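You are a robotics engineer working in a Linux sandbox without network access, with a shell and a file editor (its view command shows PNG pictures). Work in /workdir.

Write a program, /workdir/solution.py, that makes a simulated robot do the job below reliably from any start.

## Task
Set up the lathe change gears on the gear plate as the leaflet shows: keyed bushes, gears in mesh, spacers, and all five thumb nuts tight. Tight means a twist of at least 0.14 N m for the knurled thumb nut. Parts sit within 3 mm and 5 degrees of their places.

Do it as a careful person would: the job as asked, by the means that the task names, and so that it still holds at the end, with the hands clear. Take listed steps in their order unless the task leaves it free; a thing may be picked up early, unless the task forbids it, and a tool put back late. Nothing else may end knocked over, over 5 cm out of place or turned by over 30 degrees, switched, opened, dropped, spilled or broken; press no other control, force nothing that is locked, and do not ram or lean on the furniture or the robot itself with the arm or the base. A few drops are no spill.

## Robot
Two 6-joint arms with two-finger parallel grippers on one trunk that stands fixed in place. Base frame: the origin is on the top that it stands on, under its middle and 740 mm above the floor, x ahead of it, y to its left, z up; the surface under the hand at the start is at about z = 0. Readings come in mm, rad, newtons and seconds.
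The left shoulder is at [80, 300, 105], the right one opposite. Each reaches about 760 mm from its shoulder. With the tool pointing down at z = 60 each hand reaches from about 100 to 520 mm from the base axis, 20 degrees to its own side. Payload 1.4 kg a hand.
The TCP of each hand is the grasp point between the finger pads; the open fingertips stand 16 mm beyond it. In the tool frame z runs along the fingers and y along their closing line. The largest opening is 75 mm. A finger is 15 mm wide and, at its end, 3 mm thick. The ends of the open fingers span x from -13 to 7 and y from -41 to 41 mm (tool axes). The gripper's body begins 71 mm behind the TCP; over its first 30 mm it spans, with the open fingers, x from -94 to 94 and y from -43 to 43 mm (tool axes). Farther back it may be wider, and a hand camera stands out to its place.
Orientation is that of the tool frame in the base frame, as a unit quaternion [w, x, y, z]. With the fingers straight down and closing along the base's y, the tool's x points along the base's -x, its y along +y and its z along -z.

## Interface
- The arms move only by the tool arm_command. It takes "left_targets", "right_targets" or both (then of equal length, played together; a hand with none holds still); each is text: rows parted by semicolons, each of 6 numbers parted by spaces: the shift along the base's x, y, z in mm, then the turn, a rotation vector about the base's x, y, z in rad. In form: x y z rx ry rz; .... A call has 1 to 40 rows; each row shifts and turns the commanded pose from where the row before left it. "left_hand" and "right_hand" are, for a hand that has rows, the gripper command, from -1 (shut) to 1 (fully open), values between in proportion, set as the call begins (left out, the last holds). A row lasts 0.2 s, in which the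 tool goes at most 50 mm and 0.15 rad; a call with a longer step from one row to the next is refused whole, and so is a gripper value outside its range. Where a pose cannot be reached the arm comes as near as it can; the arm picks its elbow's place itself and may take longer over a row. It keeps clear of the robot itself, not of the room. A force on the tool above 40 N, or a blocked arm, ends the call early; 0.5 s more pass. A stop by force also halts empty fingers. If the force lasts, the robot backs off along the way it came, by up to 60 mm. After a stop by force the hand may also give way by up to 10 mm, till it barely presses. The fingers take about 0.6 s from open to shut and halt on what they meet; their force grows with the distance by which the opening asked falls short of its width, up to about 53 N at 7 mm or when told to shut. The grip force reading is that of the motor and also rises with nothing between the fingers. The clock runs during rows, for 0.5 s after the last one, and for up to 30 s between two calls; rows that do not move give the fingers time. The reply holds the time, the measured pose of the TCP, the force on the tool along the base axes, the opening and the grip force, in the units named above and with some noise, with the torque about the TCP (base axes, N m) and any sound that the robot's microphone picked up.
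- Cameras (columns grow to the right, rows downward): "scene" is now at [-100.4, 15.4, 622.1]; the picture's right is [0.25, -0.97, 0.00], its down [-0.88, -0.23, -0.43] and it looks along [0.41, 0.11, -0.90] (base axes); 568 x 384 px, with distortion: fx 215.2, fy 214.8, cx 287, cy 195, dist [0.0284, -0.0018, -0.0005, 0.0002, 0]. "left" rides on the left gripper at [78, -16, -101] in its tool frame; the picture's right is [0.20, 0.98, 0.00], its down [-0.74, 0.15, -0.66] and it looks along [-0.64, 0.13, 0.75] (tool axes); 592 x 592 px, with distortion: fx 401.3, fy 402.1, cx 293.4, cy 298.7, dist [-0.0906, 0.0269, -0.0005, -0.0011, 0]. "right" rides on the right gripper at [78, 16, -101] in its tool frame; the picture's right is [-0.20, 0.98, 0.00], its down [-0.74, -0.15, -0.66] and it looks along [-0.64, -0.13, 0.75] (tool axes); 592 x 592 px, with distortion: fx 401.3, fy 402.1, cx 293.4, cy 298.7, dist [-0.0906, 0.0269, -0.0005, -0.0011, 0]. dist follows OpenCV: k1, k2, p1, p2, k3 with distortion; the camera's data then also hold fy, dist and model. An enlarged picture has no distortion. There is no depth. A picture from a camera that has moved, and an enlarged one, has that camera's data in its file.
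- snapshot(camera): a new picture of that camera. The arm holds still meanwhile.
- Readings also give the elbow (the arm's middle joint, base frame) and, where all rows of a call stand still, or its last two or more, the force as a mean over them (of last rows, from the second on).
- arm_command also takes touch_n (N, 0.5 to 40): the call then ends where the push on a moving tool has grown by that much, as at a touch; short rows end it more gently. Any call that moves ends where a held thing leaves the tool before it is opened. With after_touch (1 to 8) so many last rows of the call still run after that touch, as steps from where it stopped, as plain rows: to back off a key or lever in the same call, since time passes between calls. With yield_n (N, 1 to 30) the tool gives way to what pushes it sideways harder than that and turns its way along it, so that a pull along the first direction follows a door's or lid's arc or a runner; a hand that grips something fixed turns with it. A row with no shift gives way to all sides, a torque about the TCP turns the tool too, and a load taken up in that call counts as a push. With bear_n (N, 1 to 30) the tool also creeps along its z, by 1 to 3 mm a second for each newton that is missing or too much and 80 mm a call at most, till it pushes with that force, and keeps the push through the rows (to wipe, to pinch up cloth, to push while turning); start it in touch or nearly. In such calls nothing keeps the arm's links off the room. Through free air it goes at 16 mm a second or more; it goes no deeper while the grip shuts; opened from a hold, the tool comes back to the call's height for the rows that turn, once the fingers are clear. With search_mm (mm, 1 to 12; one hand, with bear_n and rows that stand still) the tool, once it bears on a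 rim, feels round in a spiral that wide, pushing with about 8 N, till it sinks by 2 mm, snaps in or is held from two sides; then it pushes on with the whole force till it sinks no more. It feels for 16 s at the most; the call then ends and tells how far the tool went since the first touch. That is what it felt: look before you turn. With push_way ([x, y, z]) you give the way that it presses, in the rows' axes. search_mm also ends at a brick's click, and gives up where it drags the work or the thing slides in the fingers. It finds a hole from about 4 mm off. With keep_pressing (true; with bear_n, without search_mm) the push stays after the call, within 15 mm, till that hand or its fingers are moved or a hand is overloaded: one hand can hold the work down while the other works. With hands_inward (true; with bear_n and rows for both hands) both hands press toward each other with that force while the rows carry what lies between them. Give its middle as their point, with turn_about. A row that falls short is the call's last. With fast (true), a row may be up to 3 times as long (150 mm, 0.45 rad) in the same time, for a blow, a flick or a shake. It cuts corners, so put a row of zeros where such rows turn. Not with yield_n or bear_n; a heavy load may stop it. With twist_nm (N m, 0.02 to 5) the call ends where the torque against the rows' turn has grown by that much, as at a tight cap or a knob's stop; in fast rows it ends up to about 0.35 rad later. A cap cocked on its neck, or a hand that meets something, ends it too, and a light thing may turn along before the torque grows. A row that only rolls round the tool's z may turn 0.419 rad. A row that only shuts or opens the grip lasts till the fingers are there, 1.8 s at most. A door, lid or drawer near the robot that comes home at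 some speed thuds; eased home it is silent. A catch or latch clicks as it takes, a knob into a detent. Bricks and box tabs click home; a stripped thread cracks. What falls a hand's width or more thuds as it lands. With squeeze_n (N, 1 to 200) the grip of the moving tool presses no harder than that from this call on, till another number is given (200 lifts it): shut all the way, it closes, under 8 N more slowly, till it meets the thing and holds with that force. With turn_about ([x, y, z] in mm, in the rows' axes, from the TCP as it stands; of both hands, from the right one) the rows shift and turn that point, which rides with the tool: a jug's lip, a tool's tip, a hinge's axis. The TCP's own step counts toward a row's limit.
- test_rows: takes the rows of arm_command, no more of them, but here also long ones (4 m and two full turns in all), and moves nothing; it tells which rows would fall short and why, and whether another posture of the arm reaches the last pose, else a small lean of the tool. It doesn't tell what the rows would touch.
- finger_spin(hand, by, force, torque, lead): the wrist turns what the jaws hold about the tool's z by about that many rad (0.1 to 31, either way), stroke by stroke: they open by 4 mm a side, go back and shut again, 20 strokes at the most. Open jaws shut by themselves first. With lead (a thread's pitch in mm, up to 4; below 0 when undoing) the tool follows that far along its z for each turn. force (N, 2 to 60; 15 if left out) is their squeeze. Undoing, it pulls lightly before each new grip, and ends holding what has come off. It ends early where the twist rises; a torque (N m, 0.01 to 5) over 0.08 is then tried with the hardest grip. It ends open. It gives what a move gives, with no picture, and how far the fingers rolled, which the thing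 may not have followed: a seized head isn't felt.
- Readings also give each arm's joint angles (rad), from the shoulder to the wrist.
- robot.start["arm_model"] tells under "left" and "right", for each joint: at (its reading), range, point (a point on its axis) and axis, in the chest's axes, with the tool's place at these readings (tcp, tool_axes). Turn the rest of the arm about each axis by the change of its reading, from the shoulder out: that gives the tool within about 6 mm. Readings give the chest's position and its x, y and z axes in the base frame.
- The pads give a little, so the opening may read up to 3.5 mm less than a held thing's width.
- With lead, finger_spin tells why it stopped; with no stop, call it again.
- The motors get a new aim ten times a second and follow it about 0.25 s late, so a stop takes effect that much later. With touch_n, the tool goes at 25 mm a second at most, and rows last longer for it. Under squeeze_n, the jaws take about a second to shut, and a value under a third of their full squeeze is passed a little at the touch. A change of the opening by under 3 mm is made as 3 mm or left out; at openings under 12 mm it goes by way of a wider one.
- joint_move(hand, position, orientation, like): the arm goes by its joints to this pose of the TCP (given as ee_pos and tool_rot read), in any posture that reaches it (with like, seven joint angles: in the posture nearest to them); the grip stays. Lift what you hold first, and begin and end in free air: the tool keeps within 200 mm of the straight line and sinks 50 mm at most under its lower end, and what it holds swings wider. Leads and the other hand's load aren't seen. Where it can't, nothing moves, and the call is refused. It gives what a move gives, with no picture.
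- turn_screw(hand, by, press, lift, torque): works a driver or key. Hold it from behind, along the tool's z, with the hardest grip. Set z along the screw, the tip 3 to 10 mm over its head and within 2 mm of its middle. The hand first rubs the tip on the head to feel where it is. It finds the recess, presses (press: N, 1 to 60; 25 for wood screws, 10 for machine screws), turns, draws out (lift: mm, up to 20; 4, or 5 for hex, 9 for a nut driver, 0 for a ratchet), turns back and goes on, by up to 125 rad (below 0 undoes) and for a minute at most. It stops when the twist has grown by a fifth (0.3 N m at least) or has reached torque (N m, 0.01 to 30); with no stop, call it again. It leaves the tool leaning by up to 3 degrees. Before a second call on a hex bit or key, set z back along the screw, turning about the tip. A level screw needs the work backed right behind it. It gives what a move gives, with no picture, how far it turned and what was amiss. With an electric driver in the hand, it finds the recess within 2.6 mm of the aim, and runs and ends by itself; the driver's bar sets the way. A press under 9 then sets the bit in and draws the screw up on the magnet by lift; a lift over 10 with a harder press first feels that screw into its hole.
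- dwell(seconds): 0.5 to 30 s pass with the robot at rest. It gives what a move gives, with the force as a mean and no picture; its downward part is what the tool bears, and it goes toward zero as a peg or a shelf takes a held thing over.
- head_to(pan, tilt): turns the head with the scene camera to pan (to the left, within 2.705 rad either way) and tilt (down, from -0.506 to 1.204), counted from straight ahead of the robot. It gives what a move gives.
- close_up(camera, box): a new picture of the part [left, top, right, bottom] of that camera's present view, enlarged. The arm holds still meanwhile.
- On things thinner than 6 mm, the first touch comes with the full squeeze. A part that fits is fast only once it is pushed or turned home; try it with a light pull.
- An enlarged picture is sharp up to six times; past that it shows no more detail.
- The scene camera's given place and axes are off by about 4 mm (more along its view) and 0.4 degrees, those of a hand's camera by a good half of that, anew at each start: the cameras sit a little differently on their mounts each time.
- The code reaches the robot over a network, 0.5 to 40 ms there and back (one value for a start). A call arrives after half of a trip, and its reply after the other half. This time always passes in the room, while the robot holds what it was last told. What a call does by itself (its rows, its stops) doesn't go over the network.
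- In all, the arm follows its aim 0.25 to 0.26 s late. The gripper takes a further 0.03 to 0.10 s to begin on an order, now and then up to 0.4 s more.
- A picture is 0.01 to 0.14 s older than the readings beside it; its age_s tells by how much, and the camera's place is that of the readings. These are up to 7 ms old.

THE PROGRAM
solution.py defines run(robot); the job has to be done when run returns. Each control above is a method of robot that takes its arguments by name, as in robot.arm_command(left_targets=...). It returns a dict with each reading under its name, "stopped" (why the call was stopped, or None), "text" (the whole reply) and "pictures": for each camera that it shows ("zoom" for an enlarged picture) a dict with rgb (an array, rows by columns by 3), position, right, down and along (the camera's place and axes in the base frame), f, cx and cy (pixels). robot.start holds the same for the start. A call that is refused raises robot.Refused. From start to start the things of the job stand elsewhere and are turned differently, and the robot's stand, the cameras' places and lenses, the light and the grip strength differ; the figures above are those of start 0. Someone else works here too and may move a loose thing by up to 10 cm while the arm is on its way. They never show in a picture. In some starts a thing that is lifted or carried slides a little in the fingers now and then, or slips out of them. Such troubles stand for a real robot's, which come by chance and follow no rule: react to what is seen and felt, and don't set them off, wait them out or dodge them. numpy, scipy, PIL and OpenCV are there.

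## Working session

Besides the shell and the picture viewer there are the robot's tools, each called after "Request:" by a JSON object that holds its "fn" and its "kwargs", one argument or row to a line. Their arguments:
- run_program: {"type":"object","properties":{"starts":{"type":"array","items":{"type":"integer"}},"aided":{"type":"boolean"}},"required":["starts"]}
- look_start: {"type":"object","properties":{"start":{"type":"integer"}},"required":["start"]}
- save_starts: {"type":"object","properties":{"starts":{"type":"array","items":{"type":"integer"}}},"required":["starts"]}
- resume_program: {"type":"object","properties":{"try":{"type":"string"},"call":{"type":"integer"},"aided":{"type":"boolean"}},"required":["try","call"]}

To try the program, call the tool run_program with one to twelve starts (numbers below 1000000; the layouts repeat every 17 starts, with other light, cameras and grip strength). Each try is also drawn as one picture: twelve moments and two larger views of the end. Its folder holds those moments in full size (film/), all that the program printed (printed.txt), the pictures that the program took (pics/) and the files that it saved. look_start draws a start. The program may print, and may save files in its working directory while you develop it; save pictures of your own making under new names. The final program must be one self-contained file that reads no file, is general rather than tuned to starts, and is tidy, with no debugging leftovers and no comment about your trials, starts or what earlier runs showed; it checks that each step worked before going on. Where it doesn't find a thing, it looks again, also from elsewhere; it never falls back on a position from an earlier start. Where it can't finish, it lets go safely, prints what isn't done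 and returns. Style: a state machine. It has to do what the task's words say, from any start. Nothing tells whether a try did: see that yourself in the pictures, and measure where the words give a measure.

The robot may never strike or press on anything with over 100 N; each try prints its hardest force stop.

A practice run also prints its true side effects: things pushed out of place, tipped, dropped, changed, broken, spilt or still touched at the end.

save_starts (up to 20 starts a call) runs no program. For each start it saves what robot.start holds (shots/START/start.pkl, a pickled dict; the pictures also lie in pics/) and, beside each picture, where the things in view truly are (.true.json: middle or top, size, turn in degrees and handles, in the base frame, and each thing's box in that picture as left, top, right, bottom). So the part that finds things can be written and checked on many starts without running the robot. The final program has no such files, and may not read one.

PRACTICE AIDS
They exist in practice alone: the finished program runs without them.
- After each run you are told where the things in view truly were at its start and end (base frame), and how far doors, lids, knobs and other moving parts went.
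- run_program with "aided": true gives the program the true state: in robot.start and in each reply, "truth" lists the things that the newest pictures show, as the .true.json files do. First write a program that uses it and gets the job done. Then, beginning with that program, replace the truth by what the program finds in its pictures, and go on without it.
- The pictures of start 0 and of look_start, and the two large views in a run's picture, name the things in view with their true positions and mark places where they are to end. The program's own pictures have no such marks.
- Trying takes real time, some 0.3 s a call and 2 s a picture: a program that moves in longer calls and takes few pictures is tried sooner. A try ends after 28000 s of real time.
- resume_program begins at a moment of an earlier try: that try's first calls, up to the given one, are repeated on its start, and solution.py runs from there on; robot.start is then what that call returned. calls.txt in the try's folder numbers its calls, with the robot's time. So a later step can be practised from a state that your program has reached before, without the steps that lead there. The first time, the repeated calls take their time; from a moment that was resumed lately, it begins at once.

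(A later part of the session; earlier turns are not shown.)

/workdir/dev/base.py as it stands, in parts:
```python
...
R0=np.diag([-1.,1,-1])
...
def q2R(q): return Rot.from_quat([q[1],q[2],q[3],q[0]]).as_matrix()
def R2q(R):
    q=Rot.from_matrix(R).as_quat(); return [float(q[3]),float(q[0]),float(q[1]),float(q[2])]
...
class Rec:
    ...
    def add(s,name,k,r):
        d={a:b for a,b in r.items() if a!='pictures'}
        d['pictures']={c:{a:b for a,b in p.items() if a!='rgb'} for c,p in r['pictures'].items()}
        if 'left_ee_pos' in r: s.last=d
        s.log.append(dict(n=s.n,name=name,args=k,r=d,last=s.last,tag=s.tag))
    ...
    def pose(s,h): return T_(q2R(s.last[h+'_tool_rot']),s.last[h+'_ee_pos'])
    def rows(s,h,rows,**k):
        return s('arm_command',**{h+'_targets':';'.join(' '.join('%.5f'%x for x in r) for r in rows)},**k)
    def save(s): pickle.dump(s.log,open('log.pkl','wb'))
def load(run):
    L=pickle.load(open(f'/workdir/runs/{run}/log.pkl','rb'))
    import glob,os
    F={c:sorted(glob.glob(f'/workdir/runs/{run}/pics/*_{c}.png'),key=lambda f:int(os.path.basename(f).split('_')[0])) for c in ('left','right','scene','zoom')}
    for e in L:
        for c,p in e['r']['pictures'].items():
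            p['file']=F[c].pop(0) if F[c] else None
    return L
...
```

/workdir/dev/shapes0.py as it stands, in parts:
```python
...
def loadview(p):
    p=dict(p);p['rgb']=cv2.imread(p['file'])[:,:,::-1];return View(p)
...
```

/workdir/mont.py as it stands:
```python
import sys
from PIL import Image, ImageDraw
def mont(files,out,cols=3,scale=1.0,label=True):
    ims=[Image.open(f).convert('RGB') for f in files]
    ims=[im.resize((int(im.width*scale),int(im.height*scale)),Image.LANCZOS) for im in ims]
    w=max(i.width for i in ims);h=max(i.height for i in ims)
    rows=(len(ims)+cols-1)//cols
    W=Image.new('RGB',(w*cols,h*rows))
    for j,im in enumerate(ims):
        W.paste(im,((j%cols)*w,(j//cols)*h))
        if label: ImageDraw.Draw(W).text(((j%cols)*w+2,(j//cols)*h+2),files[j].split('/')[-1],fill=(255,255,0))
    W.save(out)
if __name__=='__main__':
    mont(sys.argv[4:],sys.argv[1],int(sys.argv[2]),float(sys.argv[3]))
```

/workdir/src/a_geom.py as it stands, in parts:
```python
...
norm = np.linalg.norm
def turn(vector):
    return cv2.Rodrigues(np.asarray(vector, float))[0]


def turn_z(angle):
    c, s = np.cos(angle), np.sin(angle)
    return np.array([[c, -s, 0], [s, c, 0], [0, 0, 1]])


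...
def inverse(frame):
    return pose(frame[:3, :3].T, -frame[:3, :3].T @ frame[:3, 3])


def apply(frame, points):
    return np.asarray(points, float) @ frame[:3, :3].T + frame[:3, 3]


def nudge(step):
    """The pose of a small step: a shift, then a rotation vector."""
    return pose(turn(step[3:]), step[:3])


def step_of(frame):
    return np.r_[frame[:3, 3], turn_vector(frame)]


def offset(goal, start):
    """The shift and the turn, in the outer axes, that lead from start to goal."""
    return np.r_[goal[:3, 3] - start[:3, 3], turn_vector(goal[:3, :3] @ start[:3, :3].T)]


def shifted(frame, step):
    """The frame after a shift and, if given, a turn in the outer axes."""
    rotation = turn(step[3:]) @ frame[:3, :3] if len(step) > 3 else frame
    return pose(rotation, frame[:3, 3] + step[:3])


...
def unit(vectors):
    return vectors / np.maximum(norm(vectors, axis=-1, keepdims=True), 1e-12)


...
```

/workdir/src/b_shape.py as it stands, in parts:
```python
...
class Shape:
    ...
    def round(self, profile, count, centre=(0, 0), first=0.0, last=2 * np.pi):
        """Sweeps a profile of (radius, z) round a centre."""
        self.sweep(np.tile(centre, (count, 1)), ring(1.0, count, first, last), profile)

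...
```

```bash
cd /workdir/dev; cat > kin0.py <<'EOF'
from shapes0 import *
class Chain:
    def __init__(s,m,chest=(0,0,105.)):
        k=[0,1,3,4,5,6]
        s.at=np.array(m['at'])[k];s.range=np.array(m['range'])[k];s.P=np.array(m['point'])[k]+chest;s.A=unit(np.array(m['axis'])[k])
        u,_,v=np.linalg.svd(np.array(m['tool_axes']).T);s.tool=pose(u@v,np.array(m['tcp'])+chest)
    def fk(s,q):
        T=np.eye(4);P=[];A=[]
        for p,a,d in zip(s.P,s.A,q-s.at):
            P.append(apply(T,p));A.append(T[:3,:3]@a);R=turn(a*d);T=T@pose(R,p-R@p)
        return T@s.tool,np.array(P),np.array(A)
EOF
cat > a9.py <<'EOF'
from base import load,pickle,q2R
from kin0 import *
from scipy.optimize import least_squares
np.set_printoptions(precision=2,suppress=True,linewidth=200)
L=load('005_start0');D,fr=pickle.load(open('/workdir/tmp/ba7.pkl','rb'));P0=pickle.load(open('/workdir/tmp/P0.pkl','rb'))
ch=Chain(L[0]['r']['arm_model']['left']);h='left'
dat=[];qp=None
for F,i in fr:
    e=L[i];l=e['last'];v=loadview(e['r']['pictures'][h]);q=np.delete(l[h+'_joint angles'],2)
    E=pose(q2R(l[h+'_tool_rot']),l[h+'_ee_pos']);T,P,A=ch.fk(q)
    qp=np.delete(L[i-2]['last'][h+'_joint angles'],2)
    com=[(P[1]+P[2])/2,(P[2]+P[3])/2,(P[3]+P[4])/2,P[4],apply(T,[-40,0,-100])];ms=[1.5,1,.45,.4,.7]
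    tau=np.array([sum(m*9.81e-3*A[j]@np.cross(c-P[j],-UP) for c,m in list(zip(com,ms))[max(j-1,0):]) for j in range(6)])
    dat.append((F,v.pose,E,P,A,tau,np.sign(q-qp),T))
M=np.array([step_of(inverse(d[2])@d[1]) for d in dat]);print('mount',M.mean(0),M.std(0)*[1,1,1,57,57,57])
X=np.array([offset(d[2],d[7]) for d in dat]);print('fk',X.mean(0),X.std(0)*[1,1,1,57,57,57])
Mn=nudge(M.mean(0))
def res(x):
    out=[]
    for F,C,E,P,A,tau,sg,_ in dat:
        dq=(x[:6]+x[6:12]*tau+x[12:18]*sg)*DEG;T=np.eye(4)
        for p,a,d in zip(P,A,dq): R=turn(a*d);T=T@pose(R,p-R@p)
        Fs=F.copy();Fs[:3,3]*=1+x[30]/100
        Ct=P0@nudge(x[24:30]*[1,1,1,DEG,DEG,DEG])@inverse(Fs)
        out.append(offset(Ct@inverse(Mn),T@C@inverse(Mn)@nudge(x[18:24]*[1,1,1,DEG,DEG,DEG]))/[1,1,1,DEG,DEG,DEG])
    return np.array(out)
for name,sg in dict(off=[3]*6+[1e-3]*12,comp=[3]*6+[1]*6+[1e-3]*6,back=[3]*6+[1]*12).items():
  for mt in ([2]*3+[.25]*3,[9]*3+[4]*3):
    sig=np.array(sg+mt+[3,3,.1,.01,.01,.5,.5])
    s=least_squares(lambda x:np.r_[(res(x)/[.3,.3,.3,.1,.1,.1]).ravel(),x/sig],np.zeros(31))
    print(name,res(s.x).std(0),'\n ',s.x[:6],s.x[6:12],s.x[12:18],'\n  mount',s.x[18:24],s.x[24:])
print(np.array([d[5] for d in dat]).mean(0))
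EOF
python3 a9.py
```

```text
mount [ 78.07 -16.61 -99.77  -0.6   -0.49   1.3 ] [0.51 0.37 0.22 0.12 0.07 0.06]
fk [-0.11  0.03 -0.01  0.    0.    0.  ] [0.23 0.22 0.24 0.05 0.07 0.07]
off [0.57 0.71 0.67 0.22 0.13 0.2 ] 
  [ 0.2  -0.01  0.47 -2.01  0.74 -0.87] [-0.  0.  0.  0. -0. -0.] [-0.  0.  0. -0. -0. -0.] 
  mount [ 2.8   0.99 -5.71 -0.3  -0.01  0.02] [ 0.41  3.79  0.02 -0.04 -0.04 -0.2   0.31]
off [0.57 0.71 0.67 0.22 0.13 0.2 ] 
  [ 0.2  -0.01  0.48 -2.02  0.74  1.39] [-0.  0.  0.  0. -0. -0.] [-0.  0.  0. -0. -0. -0.] 
  mount [ 2.71  2.85 -5.79 -0.31 -0.02  2.27] [ 0.42  3.8   0.02 -0.04 -0.04 -0.2   0.31]
comp [0.47 0.69 0.58 0.19 0.11 0.2 ] 
  [ 0.21 -0.61 -1.41 -1.83  0.76 -0.88] [-0.    0.07  0.33  0.43  0.2  -0.35] [-0. -0.  0. -0. -0. -0.] 
  mount [ 2.7   0.93 -4.03 -0.3  -0.01  0.01] [-0.03  3.25 -0.02 -0.03 -0.03 -0.22  0.17]
comp [0.48 0.69 0.58 0.19 0.11 0.2 ] 
  [ 0.21 -0.6  -1.39 -1.85  0.76  1.08] [-0.    0.07  0.33  0.42  0.17 -0.36] [-0. -0.  0. -0. -0. -0.] 
  mount [ 2.64  2.54 -4.13 -0.31 -0.02  1.97] [-0.01  3.28 -0.02 -0.03 -0.03 -0.22  0.18]
back [0.29 0.33 0.57 0.19 0.09 0.09] 
  [ 0.23 -0.27 -2.22 -1.82  0.76 -0.81] [ 0.    0.06  0.44  0.28 -0.61 -0.35] [-0.16 -0.02  0.   -0.   -0.1  -0.03] 
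  mount [ 2.54  0.96 -3.67 -0.31 -0.02  0.02] [ 0.75  4.2  -0.01 -0.03 -0.03 -0.19 -0.08]
back [0.29 0.32 0.57 0.19 0.09 0.09] 
  [ 0.23 -0.26 -2.21 -1.83  0.75  1.32] [-0.    0.06  0.44  0.27 -0.65 -0.35] [-0.16 -0.02  0.   -0.   -0.1  -0.03] 
  mount [ 2.46  2.71 -3.76 -0.31 -0.03  2.15] [ 0.77  4.23 -0.01 -0.03 -0.03 -0.19 -0.07]
[ 0.    5.97  5.33  0.27 -0.02  0.  ]
```

```bash
cd /workdir; cat > src/e_kin.py <<'EOF'
from a_geom import *
# ---------------------------------------------------------------- the arms' geometry


class Linkage:
    """An arm: a swivel, three parallel bends (shoulder, elbow, wrist), a side bend and a roll."""

    def __init__(self, model, chest):
        self.used = norm(model["axis"], axis=1) > 0.5
        self.at, self.limits = np.array(model["at"])[self.used], np.array(model["range"])[self.used]
        self.points = np.array(model["point"])[self.used] + chest
        self.axes = unit(np.array(model["axis"])[self.used])
        u, _, v = np.linalg.svd(np.transpose(model["tool_axes"]))
        self.tool = pose(u @ v, np.add(model["tcp"], chest))
        self.base = self.points[0, :2]
        _, shoulder, elbow, wrist, side, roll = self.points
        crossing = roll + self.axes[5] * (self.axes[5] @ (side - roll))
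        self.crossing = apply(inverse(self.tool), crossing)
        self.shoulder = np.array([norm(shoulder[:2] - self.base), shoulder[2]])
        self.lengths = norm(elbow - shoulder), norm(wrist - elbow), norm(crossing - wrist)
        self.signs = np.sign([self.axes[0, 2], 1, 1, 1,
                              self.axes[4] @ np.cross(crossing - wrist, self.axes[3]),
                              self.axes[5] @ self.tool[:3, 2]])
        self.zero = self.at - self.signs * self.plain_angles(self.tool)[0]

    def plain_angles(self, tool):
        """The angles between the links for a tool pose, and by how much the arm is too short."""
        crossing = apply(tool, self.crossing)
        swivel = np.arctan2(*(crossing[:2] - self.base)[::-1])
        x_axis, _, z_axis = (turn_z(-swivel) @ tool[:3, :3]).T
        pitch, side = np.arctan2(z_axis[0], z_axis[2]) % (2 * np.pi), np.arcsin(z_axis[1])
        unrolled = np.array([np.cos(pitch), 0, -np.sin(pitch)])
        roll = np.arctan2(x_axis[1] / np.cos(side), x_axis @ unrolled)
        upper, lower, last = self.lengths
        out = norm(crossing[:2] - self.base) - last * np.sin(pitch) - self.shoulder[0]
        up = crossing[2] - last * np.cos(pitch) - self.shoulder[1]
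        span = np.hypot(out, up)
        elbow = np.arccos(np.clip((span ** 2 - upper ** 2 - lower ** 2) / (2 * upper * lower), -1, 1))
        lift = np.arctan2(out, up) - np.arctan2(lower * np.sin(elbow), upper + lower * np.cos(elbow))
        return np.array([swivel, lift, elbow, pitch - lift - elbow, side, roll]), span - upper - lower

    def joints(self, tool):
        return self.zero + self.signs * self.plain_angles(tool)[0]

    def leeway(self, tool):
        """How far the nearest joint is from its end (or the elbow from straight) at this pose."""
        plain, lacking = self.plain_angles(tool)
        joints = self.zero + self.signs * plain
        return min((joints - self.limits[:, 0]).min(), (self.limits[:, 1] - joints).min(),
                   -(lacking + 4) / 100)

    def forward(self, joints):
        """The tool's pose, and a point on each joint's axis and its direction."""
        frame, points, axes = np.eye(4), [], []
        for point, axis, angle in zip(self.points, self.axes, joints - self.at):
            points.append(apply(frame, point))
            axes.append(frame[:3, :3] @ axis)
            rotation = turn(axis * angle)
            frame = frame @ pose(rotation, point - rotation @ point)
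        return frame @ self.tool, np.array(points), np.array(axes)
EOF
cat > solution.py <<'EOF'
import sys; sys.path[:0]=['/workdir/dev','/workdir/src']
from base import *
from e_kin import *
def run(robot):
    r=Rec(robot); rng=np.random.default_rng(0)
    K={h:Linkage(robot.start['arm_model'][h],robot.start['chest position']) for h in ('left','right')}
    for h in K: r.P(K[h].joints(r.pose(h)),robot.start[h+'_joint angles'],K[h].crossing,K[h].lengths,K[h].zero,K[h].signs)
    def jm(h,T): return r('joint_move',hand=h,position=list(T[:3,3]),orientation=R2q(T[:3,:3]))
    def down(h,p,roll=0,tilt=0):
        az=np.arctan2(*(np.array(p[:2])-K[h].base)[::-1])
        return pose(turn_z(az)@turn([0,-tilt,0])@turn_z(roll)@R0,p)
    h='right';cmd=down(h,[300,-100,90]);jm(h,cmd)
    r.tag='steps'
    def st(d,n=1,z=0):
        nonlocal cmd
        d=np.array(d,float);r.rows(h,[d/n]*n+[d*0]*z);cmd=shifted(cmd,d);r.log[-1]['cmd']=cmd
    for ax in range(3):
        for s in [1]*7+[-1]*12+[1]*5: st(np.eye(6)[ax]*s*1.5)
    r.tag='rand';c0=cmd
    for i in range(50):
        T=shifted(c0,rng.normal(size=6)*[10,10,10,.06,.06,.1]);st(offset(T,cmd),3)
        if i%5==0: st(np.zeros(6),5)
    r.tag='parts'
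    tr=robot.start['truth']
    tr=tr+[dict(name='knurled thumb nut',centre=[326,-177,8],size=[24,24,15],yaw=-53)]
    for t in tr:
        x,y=t['centre'][:2];h='left' if y>100 else 'right'
        if (x,y) in((444,37),(439,157),(460,-267),(412,-157),(387,-207)): continue
        for roll in (-1,0.,1):
            T=down(h,[x,y,t['size'][2]+45],roll,0 if x<500 else .15)
            if roll==-1:
                cur=r.pose(h);r.rows(h,[[0,0,25,0,0,0]]*2)
                if not jm(h,down(h,[x,y,110],roll,.25)): break
            d=offset(T,r.pose(h));r.rows(h,[d/9]*9+[d*0])
            r('snapshot',camera=h);r.log[-1]['thing']=t
            w=130 if 'change' in t['name'] else 85
            r('close_up',camera=h,box=[295-w,175-w,295+w,175+w])
    r.tag='fingers'
    jm('right',down('right',[250,-480,70]));jm('left',down('left',[230,620,110]))
    for g in (1,.6,.2,-.2,-.6,-1):
        for h in K:
            r.rows(h,[np.zeros(6)]*3,**{h+'_hand':g});r('snapshot',camera=h);r('close_up',camera=h,box=[150,170,440,460])
    r.tag='body'
    r.rows('left',[np.zeros(6)]*3,left_hand=1);r.rows('right',[np.zeros(6)]*3,right_hand=1)
    for roll in (0,np.pi/2):
        if jm('left',down('left',[250,-120,220],roll,np.pi/2)):
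            r('close_up',camera='scene',box=[230,50,450,200])
    r.save()
EOF
```

```text
(no output)
```

Request:
{"fn": "run_program", "kwargs": {
  "starts": [0],
  "aided": true
}}

```text
start 0: the program ran to its end; ended at 275 s after 309 calls; force stops 0; side effects: none; picture: runs/006_start0/film.png
truly, at the start (base frame, mm): keyed bush middle [294.0, -270.0, 14.0], turned -38.0 degrees; change gear middle [128.0, 513.0, 6.0], turned 17.0 degrees; gear spacer middle [378.0, -91.0, 6.0], turned 87.0 degrees; keyed bush middle [387.0, -207.0, 14.0], turned -148.0 degrees; change gear middle [441.0, 376.0, 6.0], turned 164.0 degrees; gear spacer middle [294.0, -90.0, 6.0], turned -117.0 degrees; keyed bush middle [444.0, 37.0, 14.0], turned -105.0 degrees; change gear middle [439.0, 157.0, 6.0], turned -119.0 degrees; change gear middle [256.0, 390.0, 6.0], turned -91.0 degrees; keyed bush middle [347.0, -283.0, 14.0], turned 150.0 degrees; change gear middle [321.0, 595.0, 6.0], turned -90.0 degrees; change gear middle [543.0, 391.0, 6.0], turned 28.0 degrees; keyed bush middle [460.0, -267.0, 14.0], turned 157.0 degrees; change gear middle [443.0, 542.0, 6.0], turned -8.0 degrees; gear spacer middle [412.0, -157.0, 6.0], turned 19.0 degrees; knurled thumb nut middle [139.0, -70.0, 8.0], turned -176.0 degrees
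truly, at the end (base frame, mm): keyed bush middle [294.0, -270.0, 14.0], turned -38.0 degrees; change gear middle [128.0, 513.0, 6.0], turned 17.0 degrees; keyed bush middle [387.0, -207.0, 14.0], turned -148.0 degrees; change gear middle [441.0, 376.0, 6.0], turned 164.0 degrees; gear spacer middle [294.0, -90.0, 6.0], turned -117.0 degrees; change gear middle [439.0, 157.0, 6.0], turned -119.0 degrees; change gear middle [256.0, 390.0, 6.0], turned -91.0 degrees; keyed bush middle [347.0, -283.0, 14.0], turned 150.0 degrees; change gear middle [321.0, 595.0, 6.0], turned -90.0 degrees; change gear middle [543.0, 391.0, 6.0], turned 28.0 degrees; keyed bush middle [460.0, -267.0, 14.0], turned 157.0 degrees; gear spacer middle [412.0, -157.0, 6.0], turned 19.0 degrees; knurled thumb nut middle [139.0, -70.0, 8.0], turned -176.0 degrees; knurled thumb nut middle [326.0, -177.0, 8.0], turned -53.0 degrees; knurled thumb nut middle [88.0, -19.0, 8.0], turned -77.0 degrees; knurled thumb nut middle [153.0, 129.0, 8.0], turned -157.0 degrees
```

```bash
cd /workdir/dev; cut -c1-400 ../runs/006_start0/log.txt; cat > b1.py <<'EOF'
import sys; sys.path[:0]=['/workdir/src']
from base import load,pickle,q2R
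from e_kin import *
np.set_printoptions(precision=1,suppress=True,linewidth=220)
L=load('006_start0');h='right';K=Linkage(L[0]['r']['arm_model'][h],[0,0,105])
E=lambda e:pose(q2R(e['r'][h+'_tool_rot']),e['r'][h+'_ee_pos'])
S=[e for e in L if e['tag']=='steps'];c0=S[-1]['cmd']
for ax in range(3):
    s=S[ax*24:ax*24+24]
    print(np.array([offset(e['cmd'],c0)[ax] for e in s]));print(np.array([offset(E(e),c0)[ax] for e in s]))
S=[e for e in L if e['tag']=='rand']
for a,e in list(zip(S,S[1:]))[:22]:
    qc=K.joints(e['cmd']);q=np.delete(e['r'][h+'_joint angles'],2);qa=np.delete(a['r'][h+'_joint angles'],2)
    print(np.round((qc-qa)*1e3).astype(int),np.round((q-qc)*1e3).astype(int),offset(E(e),e['cmd'])/[1,1,1,DEG,DEG,DEG])
EOF
python3 b1.py
```

```text
[0.01036197 0.44128252 1.35210863 1.37025958 1.56455505 0.01227278] [0.009, 0.442, 0.0, 1.351, 1.37, 1.562, 0.01] [-4.39906093e+01 -2.82848866e-03 -1.66303926e+02] (np.float64(264.01276484291435), np.float64(252.2515609466074), np.float64(74.04136404354097)) [ 1.45700107e-04 -3.59765120e-05  2.40466441e-01 -2.40303027e-01
  1.57080066e+00  1.24999744e-04] [-1.  1.  1.  1.  1. -1.]
[0.00763776 0.45930066 1.28764536 1.42054472 1.56249889 0.01167296] [0.009, 0.461, 0.0, 1.286, 1.422, 1.564, 0.012] [-4.40510243e+01 -4.12397849e-02 -1.66368616e+02] (np.float64(264.0826764481154), np.float64(252.235168047598), np.float64(73.98664108078155)) [ 1.79871011e-05  3.58274257e-05  2.40005077e-01 -2.40063591e-01
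  1.57074718e+00  1.60097461e-04] [ 1.  1.  1.  1. -1.  1.]
[ 1.5  3.   4.5  6.   7.5  9.  10.5  9.   7.5  6.   4.5  3.   1.5  0.  -1.5 -3.  -4.5 -6.  -7.5 -6.  -4.5 -3.  -1.5  0. ]
[-0.2  0.4  1.3  1.8  3.3  5.6  7.8  7.7  7.2  7.3  6.3  4.4  3.6  1.3 -0.2 -1.8 -3.5 -5.8 -7.9 -7.3 -7.2 -7.  -5.1 -3.9]
[ 1.5  3.   4.5  6.   7.5  9.  10.5  9.   7.5  6.   4.5  3.   1.5  0.  -1.5 -3.  -4.5 -6.  -7.5 -6.  -4.5 -3.  -1.5  0. ]
[ 2.7  3.3  4.6  5.8  7.1  8.6 10.1  9.8  9.1  8.7  8.   7.2  5.5  2.9  1.  -0.2 -2.  -3.2 -5.  -4.5 -4.5 -3.8 -3.1 -2.8]
[ 1.5  3.   4.5  6.   7.5  9.  10.5  9.   7.5  6.   4.5  3.   1.5  0.  -1.5 -3.  -4.5 -6.  -7.5 -6.  -4.5 -3.  -1.5  0. ]
[-0.4  0.1  0.6  2.5  4.4  6.1  7.6  7.6  7.6  7.5  6.4  5.6  3.4  3.   1.3 -0.3 -1.8 -3.2 -4.  -3.9 -3.7 -3.7 -3.2 -1.9]
[  5 -21   3  -2  10  -9] [ -5  21  -3   2 -10   9] [-0.2  0.8 -5.2 -0.2  1.2 -0.8]
[ 33  95 -92  28  76  52] [-1 -9 10 -5 -6 -7] [-1.  -0.5  0.4  0.4 -0.   0.2]
[  28 -138  206  -79  -21   70] [ -4  14  -9   7   7 -12] [ 2.  -1.8 -1.2 -0.8  0.2  0.4]
[ -56    7  -75  -34 -100 -114] [ 6 -9 12  4  9  2] [-3.6 -2.3 -0.1 -0.7  0.   0.2]
[  9  94 -87  83  90  25] [ -4 -15  16  -8 -10 -11] [-1.5 -1.3  1.3  0.7 -0.   0.4]
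[-10 -75  76 -19 -84 -17] [  6  17 -10   6   9   9] [ 0.2  1.7 -2.3 -0.7  0.2 -0.1]
[ -6 -17  10  -6  -9  -9] [ 6 17 -8  6  9  9] [-0.   1.2 -2.8 -0.9  0.2 -0.1]
[   7 -106   70  -82   -3 -111] [-1 15 -8  5  5  8] [ 0.8  0.3 -2.4 -0.6  0.5 -0.4]
[ -13  255 -304  233  -11  -69] [  6 -12  11  -6   2   6] [-2.2  0.5  1.4  0.2 -0.4 -0.1]
[ 21   7 -13 -24  88 154] [-2 -5  6  6 -7 -8] [-2.4 -1.8  0.3  0.1  0.7  0.2]
[   7 -232  290 -191  -31  142] [-4  8  3 -1  8 -7] [ 1.5 -2.4 -2.9 -0.7  0.2  0.2]
[ -46   83 -154  175  -16  -81] [  3 -11  17  -9   4   4] [-1.6 -0.7 -0.3  0.1 -0.4  0. ]
[ -3  11 -17   9  -4  -4] [  3 -11  13  -9   4   4] [-1.1 -0.6  0.2  0.1 -0.5 -0. ]
[  64  192 -208   79   84  -27] [ -3 -14  16 -11  -4   6] [-0.3 -1.3  1.   0.4 -0.3 -0.6]
[ -27 -126  122  -58   -8  -65] [ 2 14 -8  7  6  9] [ 0.1  0.6 -2.1 -0.8  0.3 -0.3]
[ 25  21  19 -60 -50 219] [ -5 -14  -2   3   5  -8] [ 2.3 -2.2  5.   0.4 -0.8  0.2]
[   0 -150  189 -121  -81 -274] [-2 16 -7  9  8  9] [ 0.9 -1.  -2.  -0.9  0.4 -0.7]
[  21  158 -163  111   50   76] [ -6 -14  16 -10  -8  -8] [-0.8 -1.3  0.8  0.6  0.1  0.2]
[  6  14 -16  10   8   8] [ -4 -12  11 -10 -10  -8] [-0.5 -0.4  0.5  0.6  0.1  0.2]
[-39   8  40  -2  33 -29] [ 6 -6 -5  1 -9  8] [-1.3  3.8  2.7  0.7 -0.1 -0.2]
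[  4 -82  25   8  48  37] [ 0 10 -1 -3 -8 -4] [ 0.1  1.5 -2.6  0.1  0.5  0.2]
[ 24 -49 103 -84 -80  69] [-3 11 -3  4  5 -4] [ 1.6 -1.7 -2.2 -0.6  0.3  0. ]
```

```bash
cd /workdir; cat > solution.py <<'EOF'
import sys; sys.path[:0]=['/workdir/dev','/workdir/src']
from base import *
from e_kin import *
np.set_printoptions(precision=2,suppress=True,linewidth=220)
def run(robot):
    r=Rec(robot); rng=np.random.default_rng(0)
    K={h:Linkage(robot.start['arm_model'][h],robot.start['chest position']) for h in ('left','right')}
    def jm(h,T): return r('joint_move',hand=h,position=list(T[:3,3]),orientation=R2q(T[:3,:3]))
    def down(h,p,roll=0,tilt=0):
        az=np.arctan2(*(np.array(p[:2])-K[h].base)[::-1])
        return pose(turn_z(az)@turn([0,-tilt,0])@turn_z(roll)@R0,p)
    h='left';k=K[h];cmd=down(h,[330,250,110]);jm(h,cmd);c0=cmd
    band=np.array([5,14,-13,8,8,8])*1e-3
    def play(Ts):
        nonlocal cmd
        rows=[]
        for T in Ts: rows.append(offset(T,cmd));cmd=T
        r.rows(h,rows)
    def dith(T,a):
        q=k.joints(T);return shifted(T,offset(k.forward(q+a*band)[0],k.forward(q)[0]))
    for name,amps in dict(none=[],a=np.linspace(2,.5,10)*(-1)**np.arange(10),b=np.linspace(3,.6,10)*(-1)**np.arange(10),c=np.linspace(3,.6,20)*(-1)**np.arange(20),
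        d=np.repeat(np.linspace(1.6,.5,10)*(-1)**np.arange(10),2),e=np.linspace(5,.6,20)*(-1)**np.arange(20),f=np.linspace(2,.5,20)*(-1)**np.arange(20)).items():
        E=[];Q=[]
        for i in range(10):
            T=shifted(c0,rng.normal(size=6)*[10,10,6,.05,.05,.1])
            d=offset(T,cmd);t0=r.last['clock']
            play([shifted(cmd,d*s/3) for s in (1,2,3)]+[dith(T,a) for a in amps]+[T])
            E.append(offset(r.pose(h),T)/[1,1,1,DEG,DEG,DEG]);Q.append((np.delete(r.last[h+'_joint angles'],2)-k.joints(T))*1e3)
        r.P(name,'%.1f'%(r.last['clock']-t0),np.mean(E,0),np.std(E,0),np.mean(Q,0),np.std(Q,0))
    r.save()
EOF
```

```text
(no output)
```

Request:
{"fn": "run_program", "kwargs": {
  "starts": [0,1],
  "aided": true
}}

```text
start 0: the program ran to its end; ended at 295 s after 71 calls; force stops 0; side effects: none; picture: runs/007_start0/film.png
truly, at the start (base frame, mm): keyed bush middle [294.0, -270.0, 14.0], turned -38.0 degrees; change gear middle [128.0, 513.0, 6.0], turned 17.0 degrees; gear spacer middle [378.0, -91.0, 6.0], turned 87.0 degrees; keyed bush middle [387.0, -207.0, 14.0], turned -148.0 degrees; change gear middle [441.0, 376.0, 6.0], turned 164.0 degrees; gear spacer middle [294.0, -90.0, 6.0], turned -117.0 degrees; keyed bush middle [444.0, 37.0, 14.0], turned -105.0 degrees; change gear middle [439.0, 157.0, 6.0], turned -119.0 degrees; change gear middle [256.0, 390.0, 6.0], turned -91.0 degrees; keyed bush middle [347.0, -283.0, 14.0], turned 150.0 degrees; change gear middle [321.0, 595.0, 6.0], turned -90.0 degrees; change gear middle [543.0, 391.0, 6.0], turned 28.0 degrees; keyed bush middle [460.0, -267.0, 14.0], turned 157.0 degrees; change gear middle [443.0, 542.0, 6.0], turned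 -8.0 degrees; gear spacer middle [412.0, -157.0, 6.0], turned 19.0 degrees; knurled thumb nut middle [139.0, -70.0, 8.0], turned -176.0 degrees
truly, at the end (base frame, mm): keyed bush middle [294.0, -270.0, 14.0], turned -38.0 degrees; change gear middle [128.0, 513.0, 6.0], turned 17.0 degrees; gear spacer middle [378.0, -91.0, 6.0], turned 87.0 degrees; keyed bush middle [387.0, -207.0, 14.0], turned -148.0 degrees; change gear middle [441.0, 376.0, 6.0], turned 164.0 degrees; gear spacer middle [294.0, -90.0, 6.0], turned -117.0 degrees; keyed bush middle [444.0, 37.0, 14.0], turned -105.0 degrees; change gear middle [439.0, 157.0, 6.0], turned -119.0 degrees; change gear middle [256.0, 390.0, 6.0], turned -91.0 degrees; keyed bush middle [347.0, -283.0, 14.0], turned 150.0 degrees; change gear middle [543.0, 391.0, 6.0], turned 28.0 degrees; keyed bush middle [460.0, -267.0, 14.0], turned 157.0 degrees; change gear middle [443.0, 542.0, 6.0], turned -8.0 degrees; gear spacer middle [412.0, -157.0, 6.0], turned 19.0 degrees; knurled thumb nut middle [139.0, -70.0, 8.0], turned -176.0 degrees; knurled thumb nut middle [326.0, -177.0, 8.0], turned -53.0 degrees

start 1: the program ran to its end; ended at 294 s after 71 calls; force stops 0; side effects: none; picture: runs/007_start1/film.png
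truly, at the start (base frame, mm): keyed bush middle [460.0, -230.0, 14.0], turned 71.0 degrees; gear spacer middle [177.0, -182.0, 6.0], turned -1.0 degrees; keyed bush middle [219.0, -288.0, 14.0], turned 123.0 degrees; change gear middle [106.0, 546.0, 6.0], turned -138.0 degrees; gear spacer middle [455.0, 156.0, 6.0], turned 166.0 degrees; keyed bush middle [312.0, -231.0, 14.0], turned -49.0 degrees; change gear middle [162.0, 233.0, 6.0], turned -99.0 degrees; keyed bush middle [388.0, 13.0, 14.0], turned -176.0 degrees; change gear middle [489.0, 504.0, 6.0], turned -80.0 degrees; change gear middle [479.0, 377.0, 6.0], turned 51.0 degrees; keyed bush middle [288.0, -356.0, 14.0], turned 111.0 degrees; change gear middle [225.0, 673.0, 6.0], turned -116.0 degrees; gear spacer middle [406.0, -366.0, 6.0], turned 107.0 degrees; knurled thumb nut middle [146.0, 88.0, 8.0], turned -167.0 degrees; knurled thumb nut middle [268.0, -85.0, 8.0], turned 69.0 degrees; knurled thumb nut middle [175.0, -68.0, 8.0], turned -17.0 degrees
truly, at the end (base frame, mm): keyed bush middle [460.0, -230.0, 14.0], turned 71.0 degrees; gear spacer middle [177.0, -182.0, 6.0], turned -1.0 degrees; keyed bush middle [219.0, -288.0, 14.0], turned 123.0 degrees; change gear middle [106.0, 546.0, 6.0], turned -138.0 degrees; gear spacer middle [455.0, 156.0, 6.0], turned 166.0 degrees; keyed bush middle [312.0, -231.0, 14.0], turned -49.0 degrees; change gear middle [162.0, 233.0, 6.0], turned -99.0 degrees; keyed bush middle [388.0, 13.0, 14.0], turned -176.0 degrees; change gear middle [489.0, 504.0, 6.0], turned -80.0 degrees; change gear middle [479.0, 377.0, 6.0], turned 51.0 degrees; keyed bush middle [288.0, -356.0, 14.0], turned 111.0 degrees; change gear middle [225.0, 673.0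, 6.0], turned -116.0 degrees; gear spacer middle [406.0, -366.0, 6.0], turned 107.0 degrees; knurled thumb nut middle [146.0, 88.0, 8.0], turned -167.0 degrees; knurled thumb nut middle [268.0, -85.0, 8.0], turned 69.0 degrees; knurled thumb nut middle [175.0, -68.0, 8.0], turned -17.0 degrees
```

```bash
cd /workdir; cat runs/00[78]*/log.txt; ls runs/006_start0/pics/*zoom.png | wc -l; python3 mont.py tmp/m.png 5 .6 $(ls runs/006_start0/pics/*zoom.png | awk 'NR<=36&&NR%3==2 || NR==43 || NR==49|| NR==50')
```

```text
none 1.3 [-0.23 -0.37 -0.22 -0.05  0.16 -0.04] [1.85 0.73 1.59 0.46 0.38 0.23] [ 0.25  2.07 -0.53  1.29 -1.31 -0.07] [5.86 8.58 8.14 4.94 8.01 6.98]
a 3.4 [-0.49 -0.17 -1.    0.15  0.15  0.05] [0.54 0.56 0.22 0.08 0.06 0.17] [ 1.66  1.04  2.73 -0.63  2.19  1.72] [1.65 1.98 1.96 1.28 0.92 2.1 ]
b 3.3 [-1.31 -0.52 -1.15  0.17  0.08 -0.09] [0.53 0.5  0.3  0.1  0.12 0.16] [ 4.2  -1.88  6.65 -2.7   2.35  2.65] [1.75 1.68 2.67 1.99 1.27 1.97]
c 5.4 [-0.82  0.18 -1.17  0.12  0.11 -0.06] [0.33 0.63 0.25 0.08 0.08 0.11] [ 0.75 -0.74  5.43 -2.41  1.63 -0.15] [1.52 1.42 1.67 0.93 1.25 1.85]
d 5.3 [-0.24  0.59 -1.88  0.12  0.1  -0.05] [0.79 0.5  0.33 0.1  0.17 0.09] [-0.79  1.1   5.83 -5.37  1.2  -1.45] [1.62 2.48 1.94 2.31 1.17 1.12]
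e 5.3 [-0.48  0.2  -2.53  0.05  0.25 -0.01] [0.43 0.51 0.48 0.04 0.06 0.14] [ 0.01  2.75  7.27 -5.31  0.12  0.24] [1.38 1.7  1.51 1.43 1.26 1.99]
f 5.3 [-0.14  0.09 -2.76  0.07  0.16  0.03] [0.44 0.42 0.23 0.06 0.11 0.19] [ 0.04  3.31  7.24 -7.73  0.6   0.72] [1.18 1.53 1.82 1.95 1.32 2.69]
none 1.4 [-0.62  0.06 -0.42  0.01  0.27  0.07] [1.85 0.55 1.57 0.37 0.41 0.26] [-0.85  2.28  1.21  0.88 -0.73  0.82] [ 4.53 10.36  7.58  5.75  6.86  7.21]
a 3.3 [-0.54 -0.14 -0.86  0.1   0.14 -0.09] [0.69 0.52 0.36 0.05 0.1  0.15] [ 1.67  0.75  3.39 -1.64  1.17  0.31] [1.66 1.89 2.37 1.95 0.99 1.89]
b 3.3 [-1.71 -0.57 -1.34  0.15  0.05 -0.08] [0.65 0.35 0.33 0.05 0.14 0.15] [ 4.1  -3.65 10.27 -5.    2.73  2.43] [1.01 2.09 1.83 1.58 0.87 1.9 ]
c 5.3 [-1.25  0.07 -1.38  0.11  0.12 -0.07] [0.3  0.47 0.22 0.09 0.1  0.14] [ 1.34 -1.52  8.16 -3.91  1.61  0.13] [1.24 1.06 1.8  1.44 1.55 1.98]
d 5.4 [-0.51  0.71 -1.8   0.15  0.05  0.03] [0.32 0.5  0.5  0.08 0.09 0.1 ] [-1.18 -0.37  8.64 -7.07  2.08 -0.06] [1.47 2.02 1.67 1.47 1.   2.07]
e 5.3 [-0.94  0.19 -2.28  0.08  0.18 -0.06] [0.51 0.32 0.6  0.09 0.1  0.15] [-0.29  0.87  9.61 -6.52  0.8  -0.47] [1.54 1.69 1.85 1.88 2.09 1.92]
f 5.4 [-0.45 -0.05 -2.87  0.02  0.2  -0.08] [0.49 0.44 0.38 0.07 0.08 0.12] [ 0.44  2.24  9.16 -8.73 -0.42 -0.69] [1.38 0.92 2.21 1.91 1.2  1.33]
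50
```

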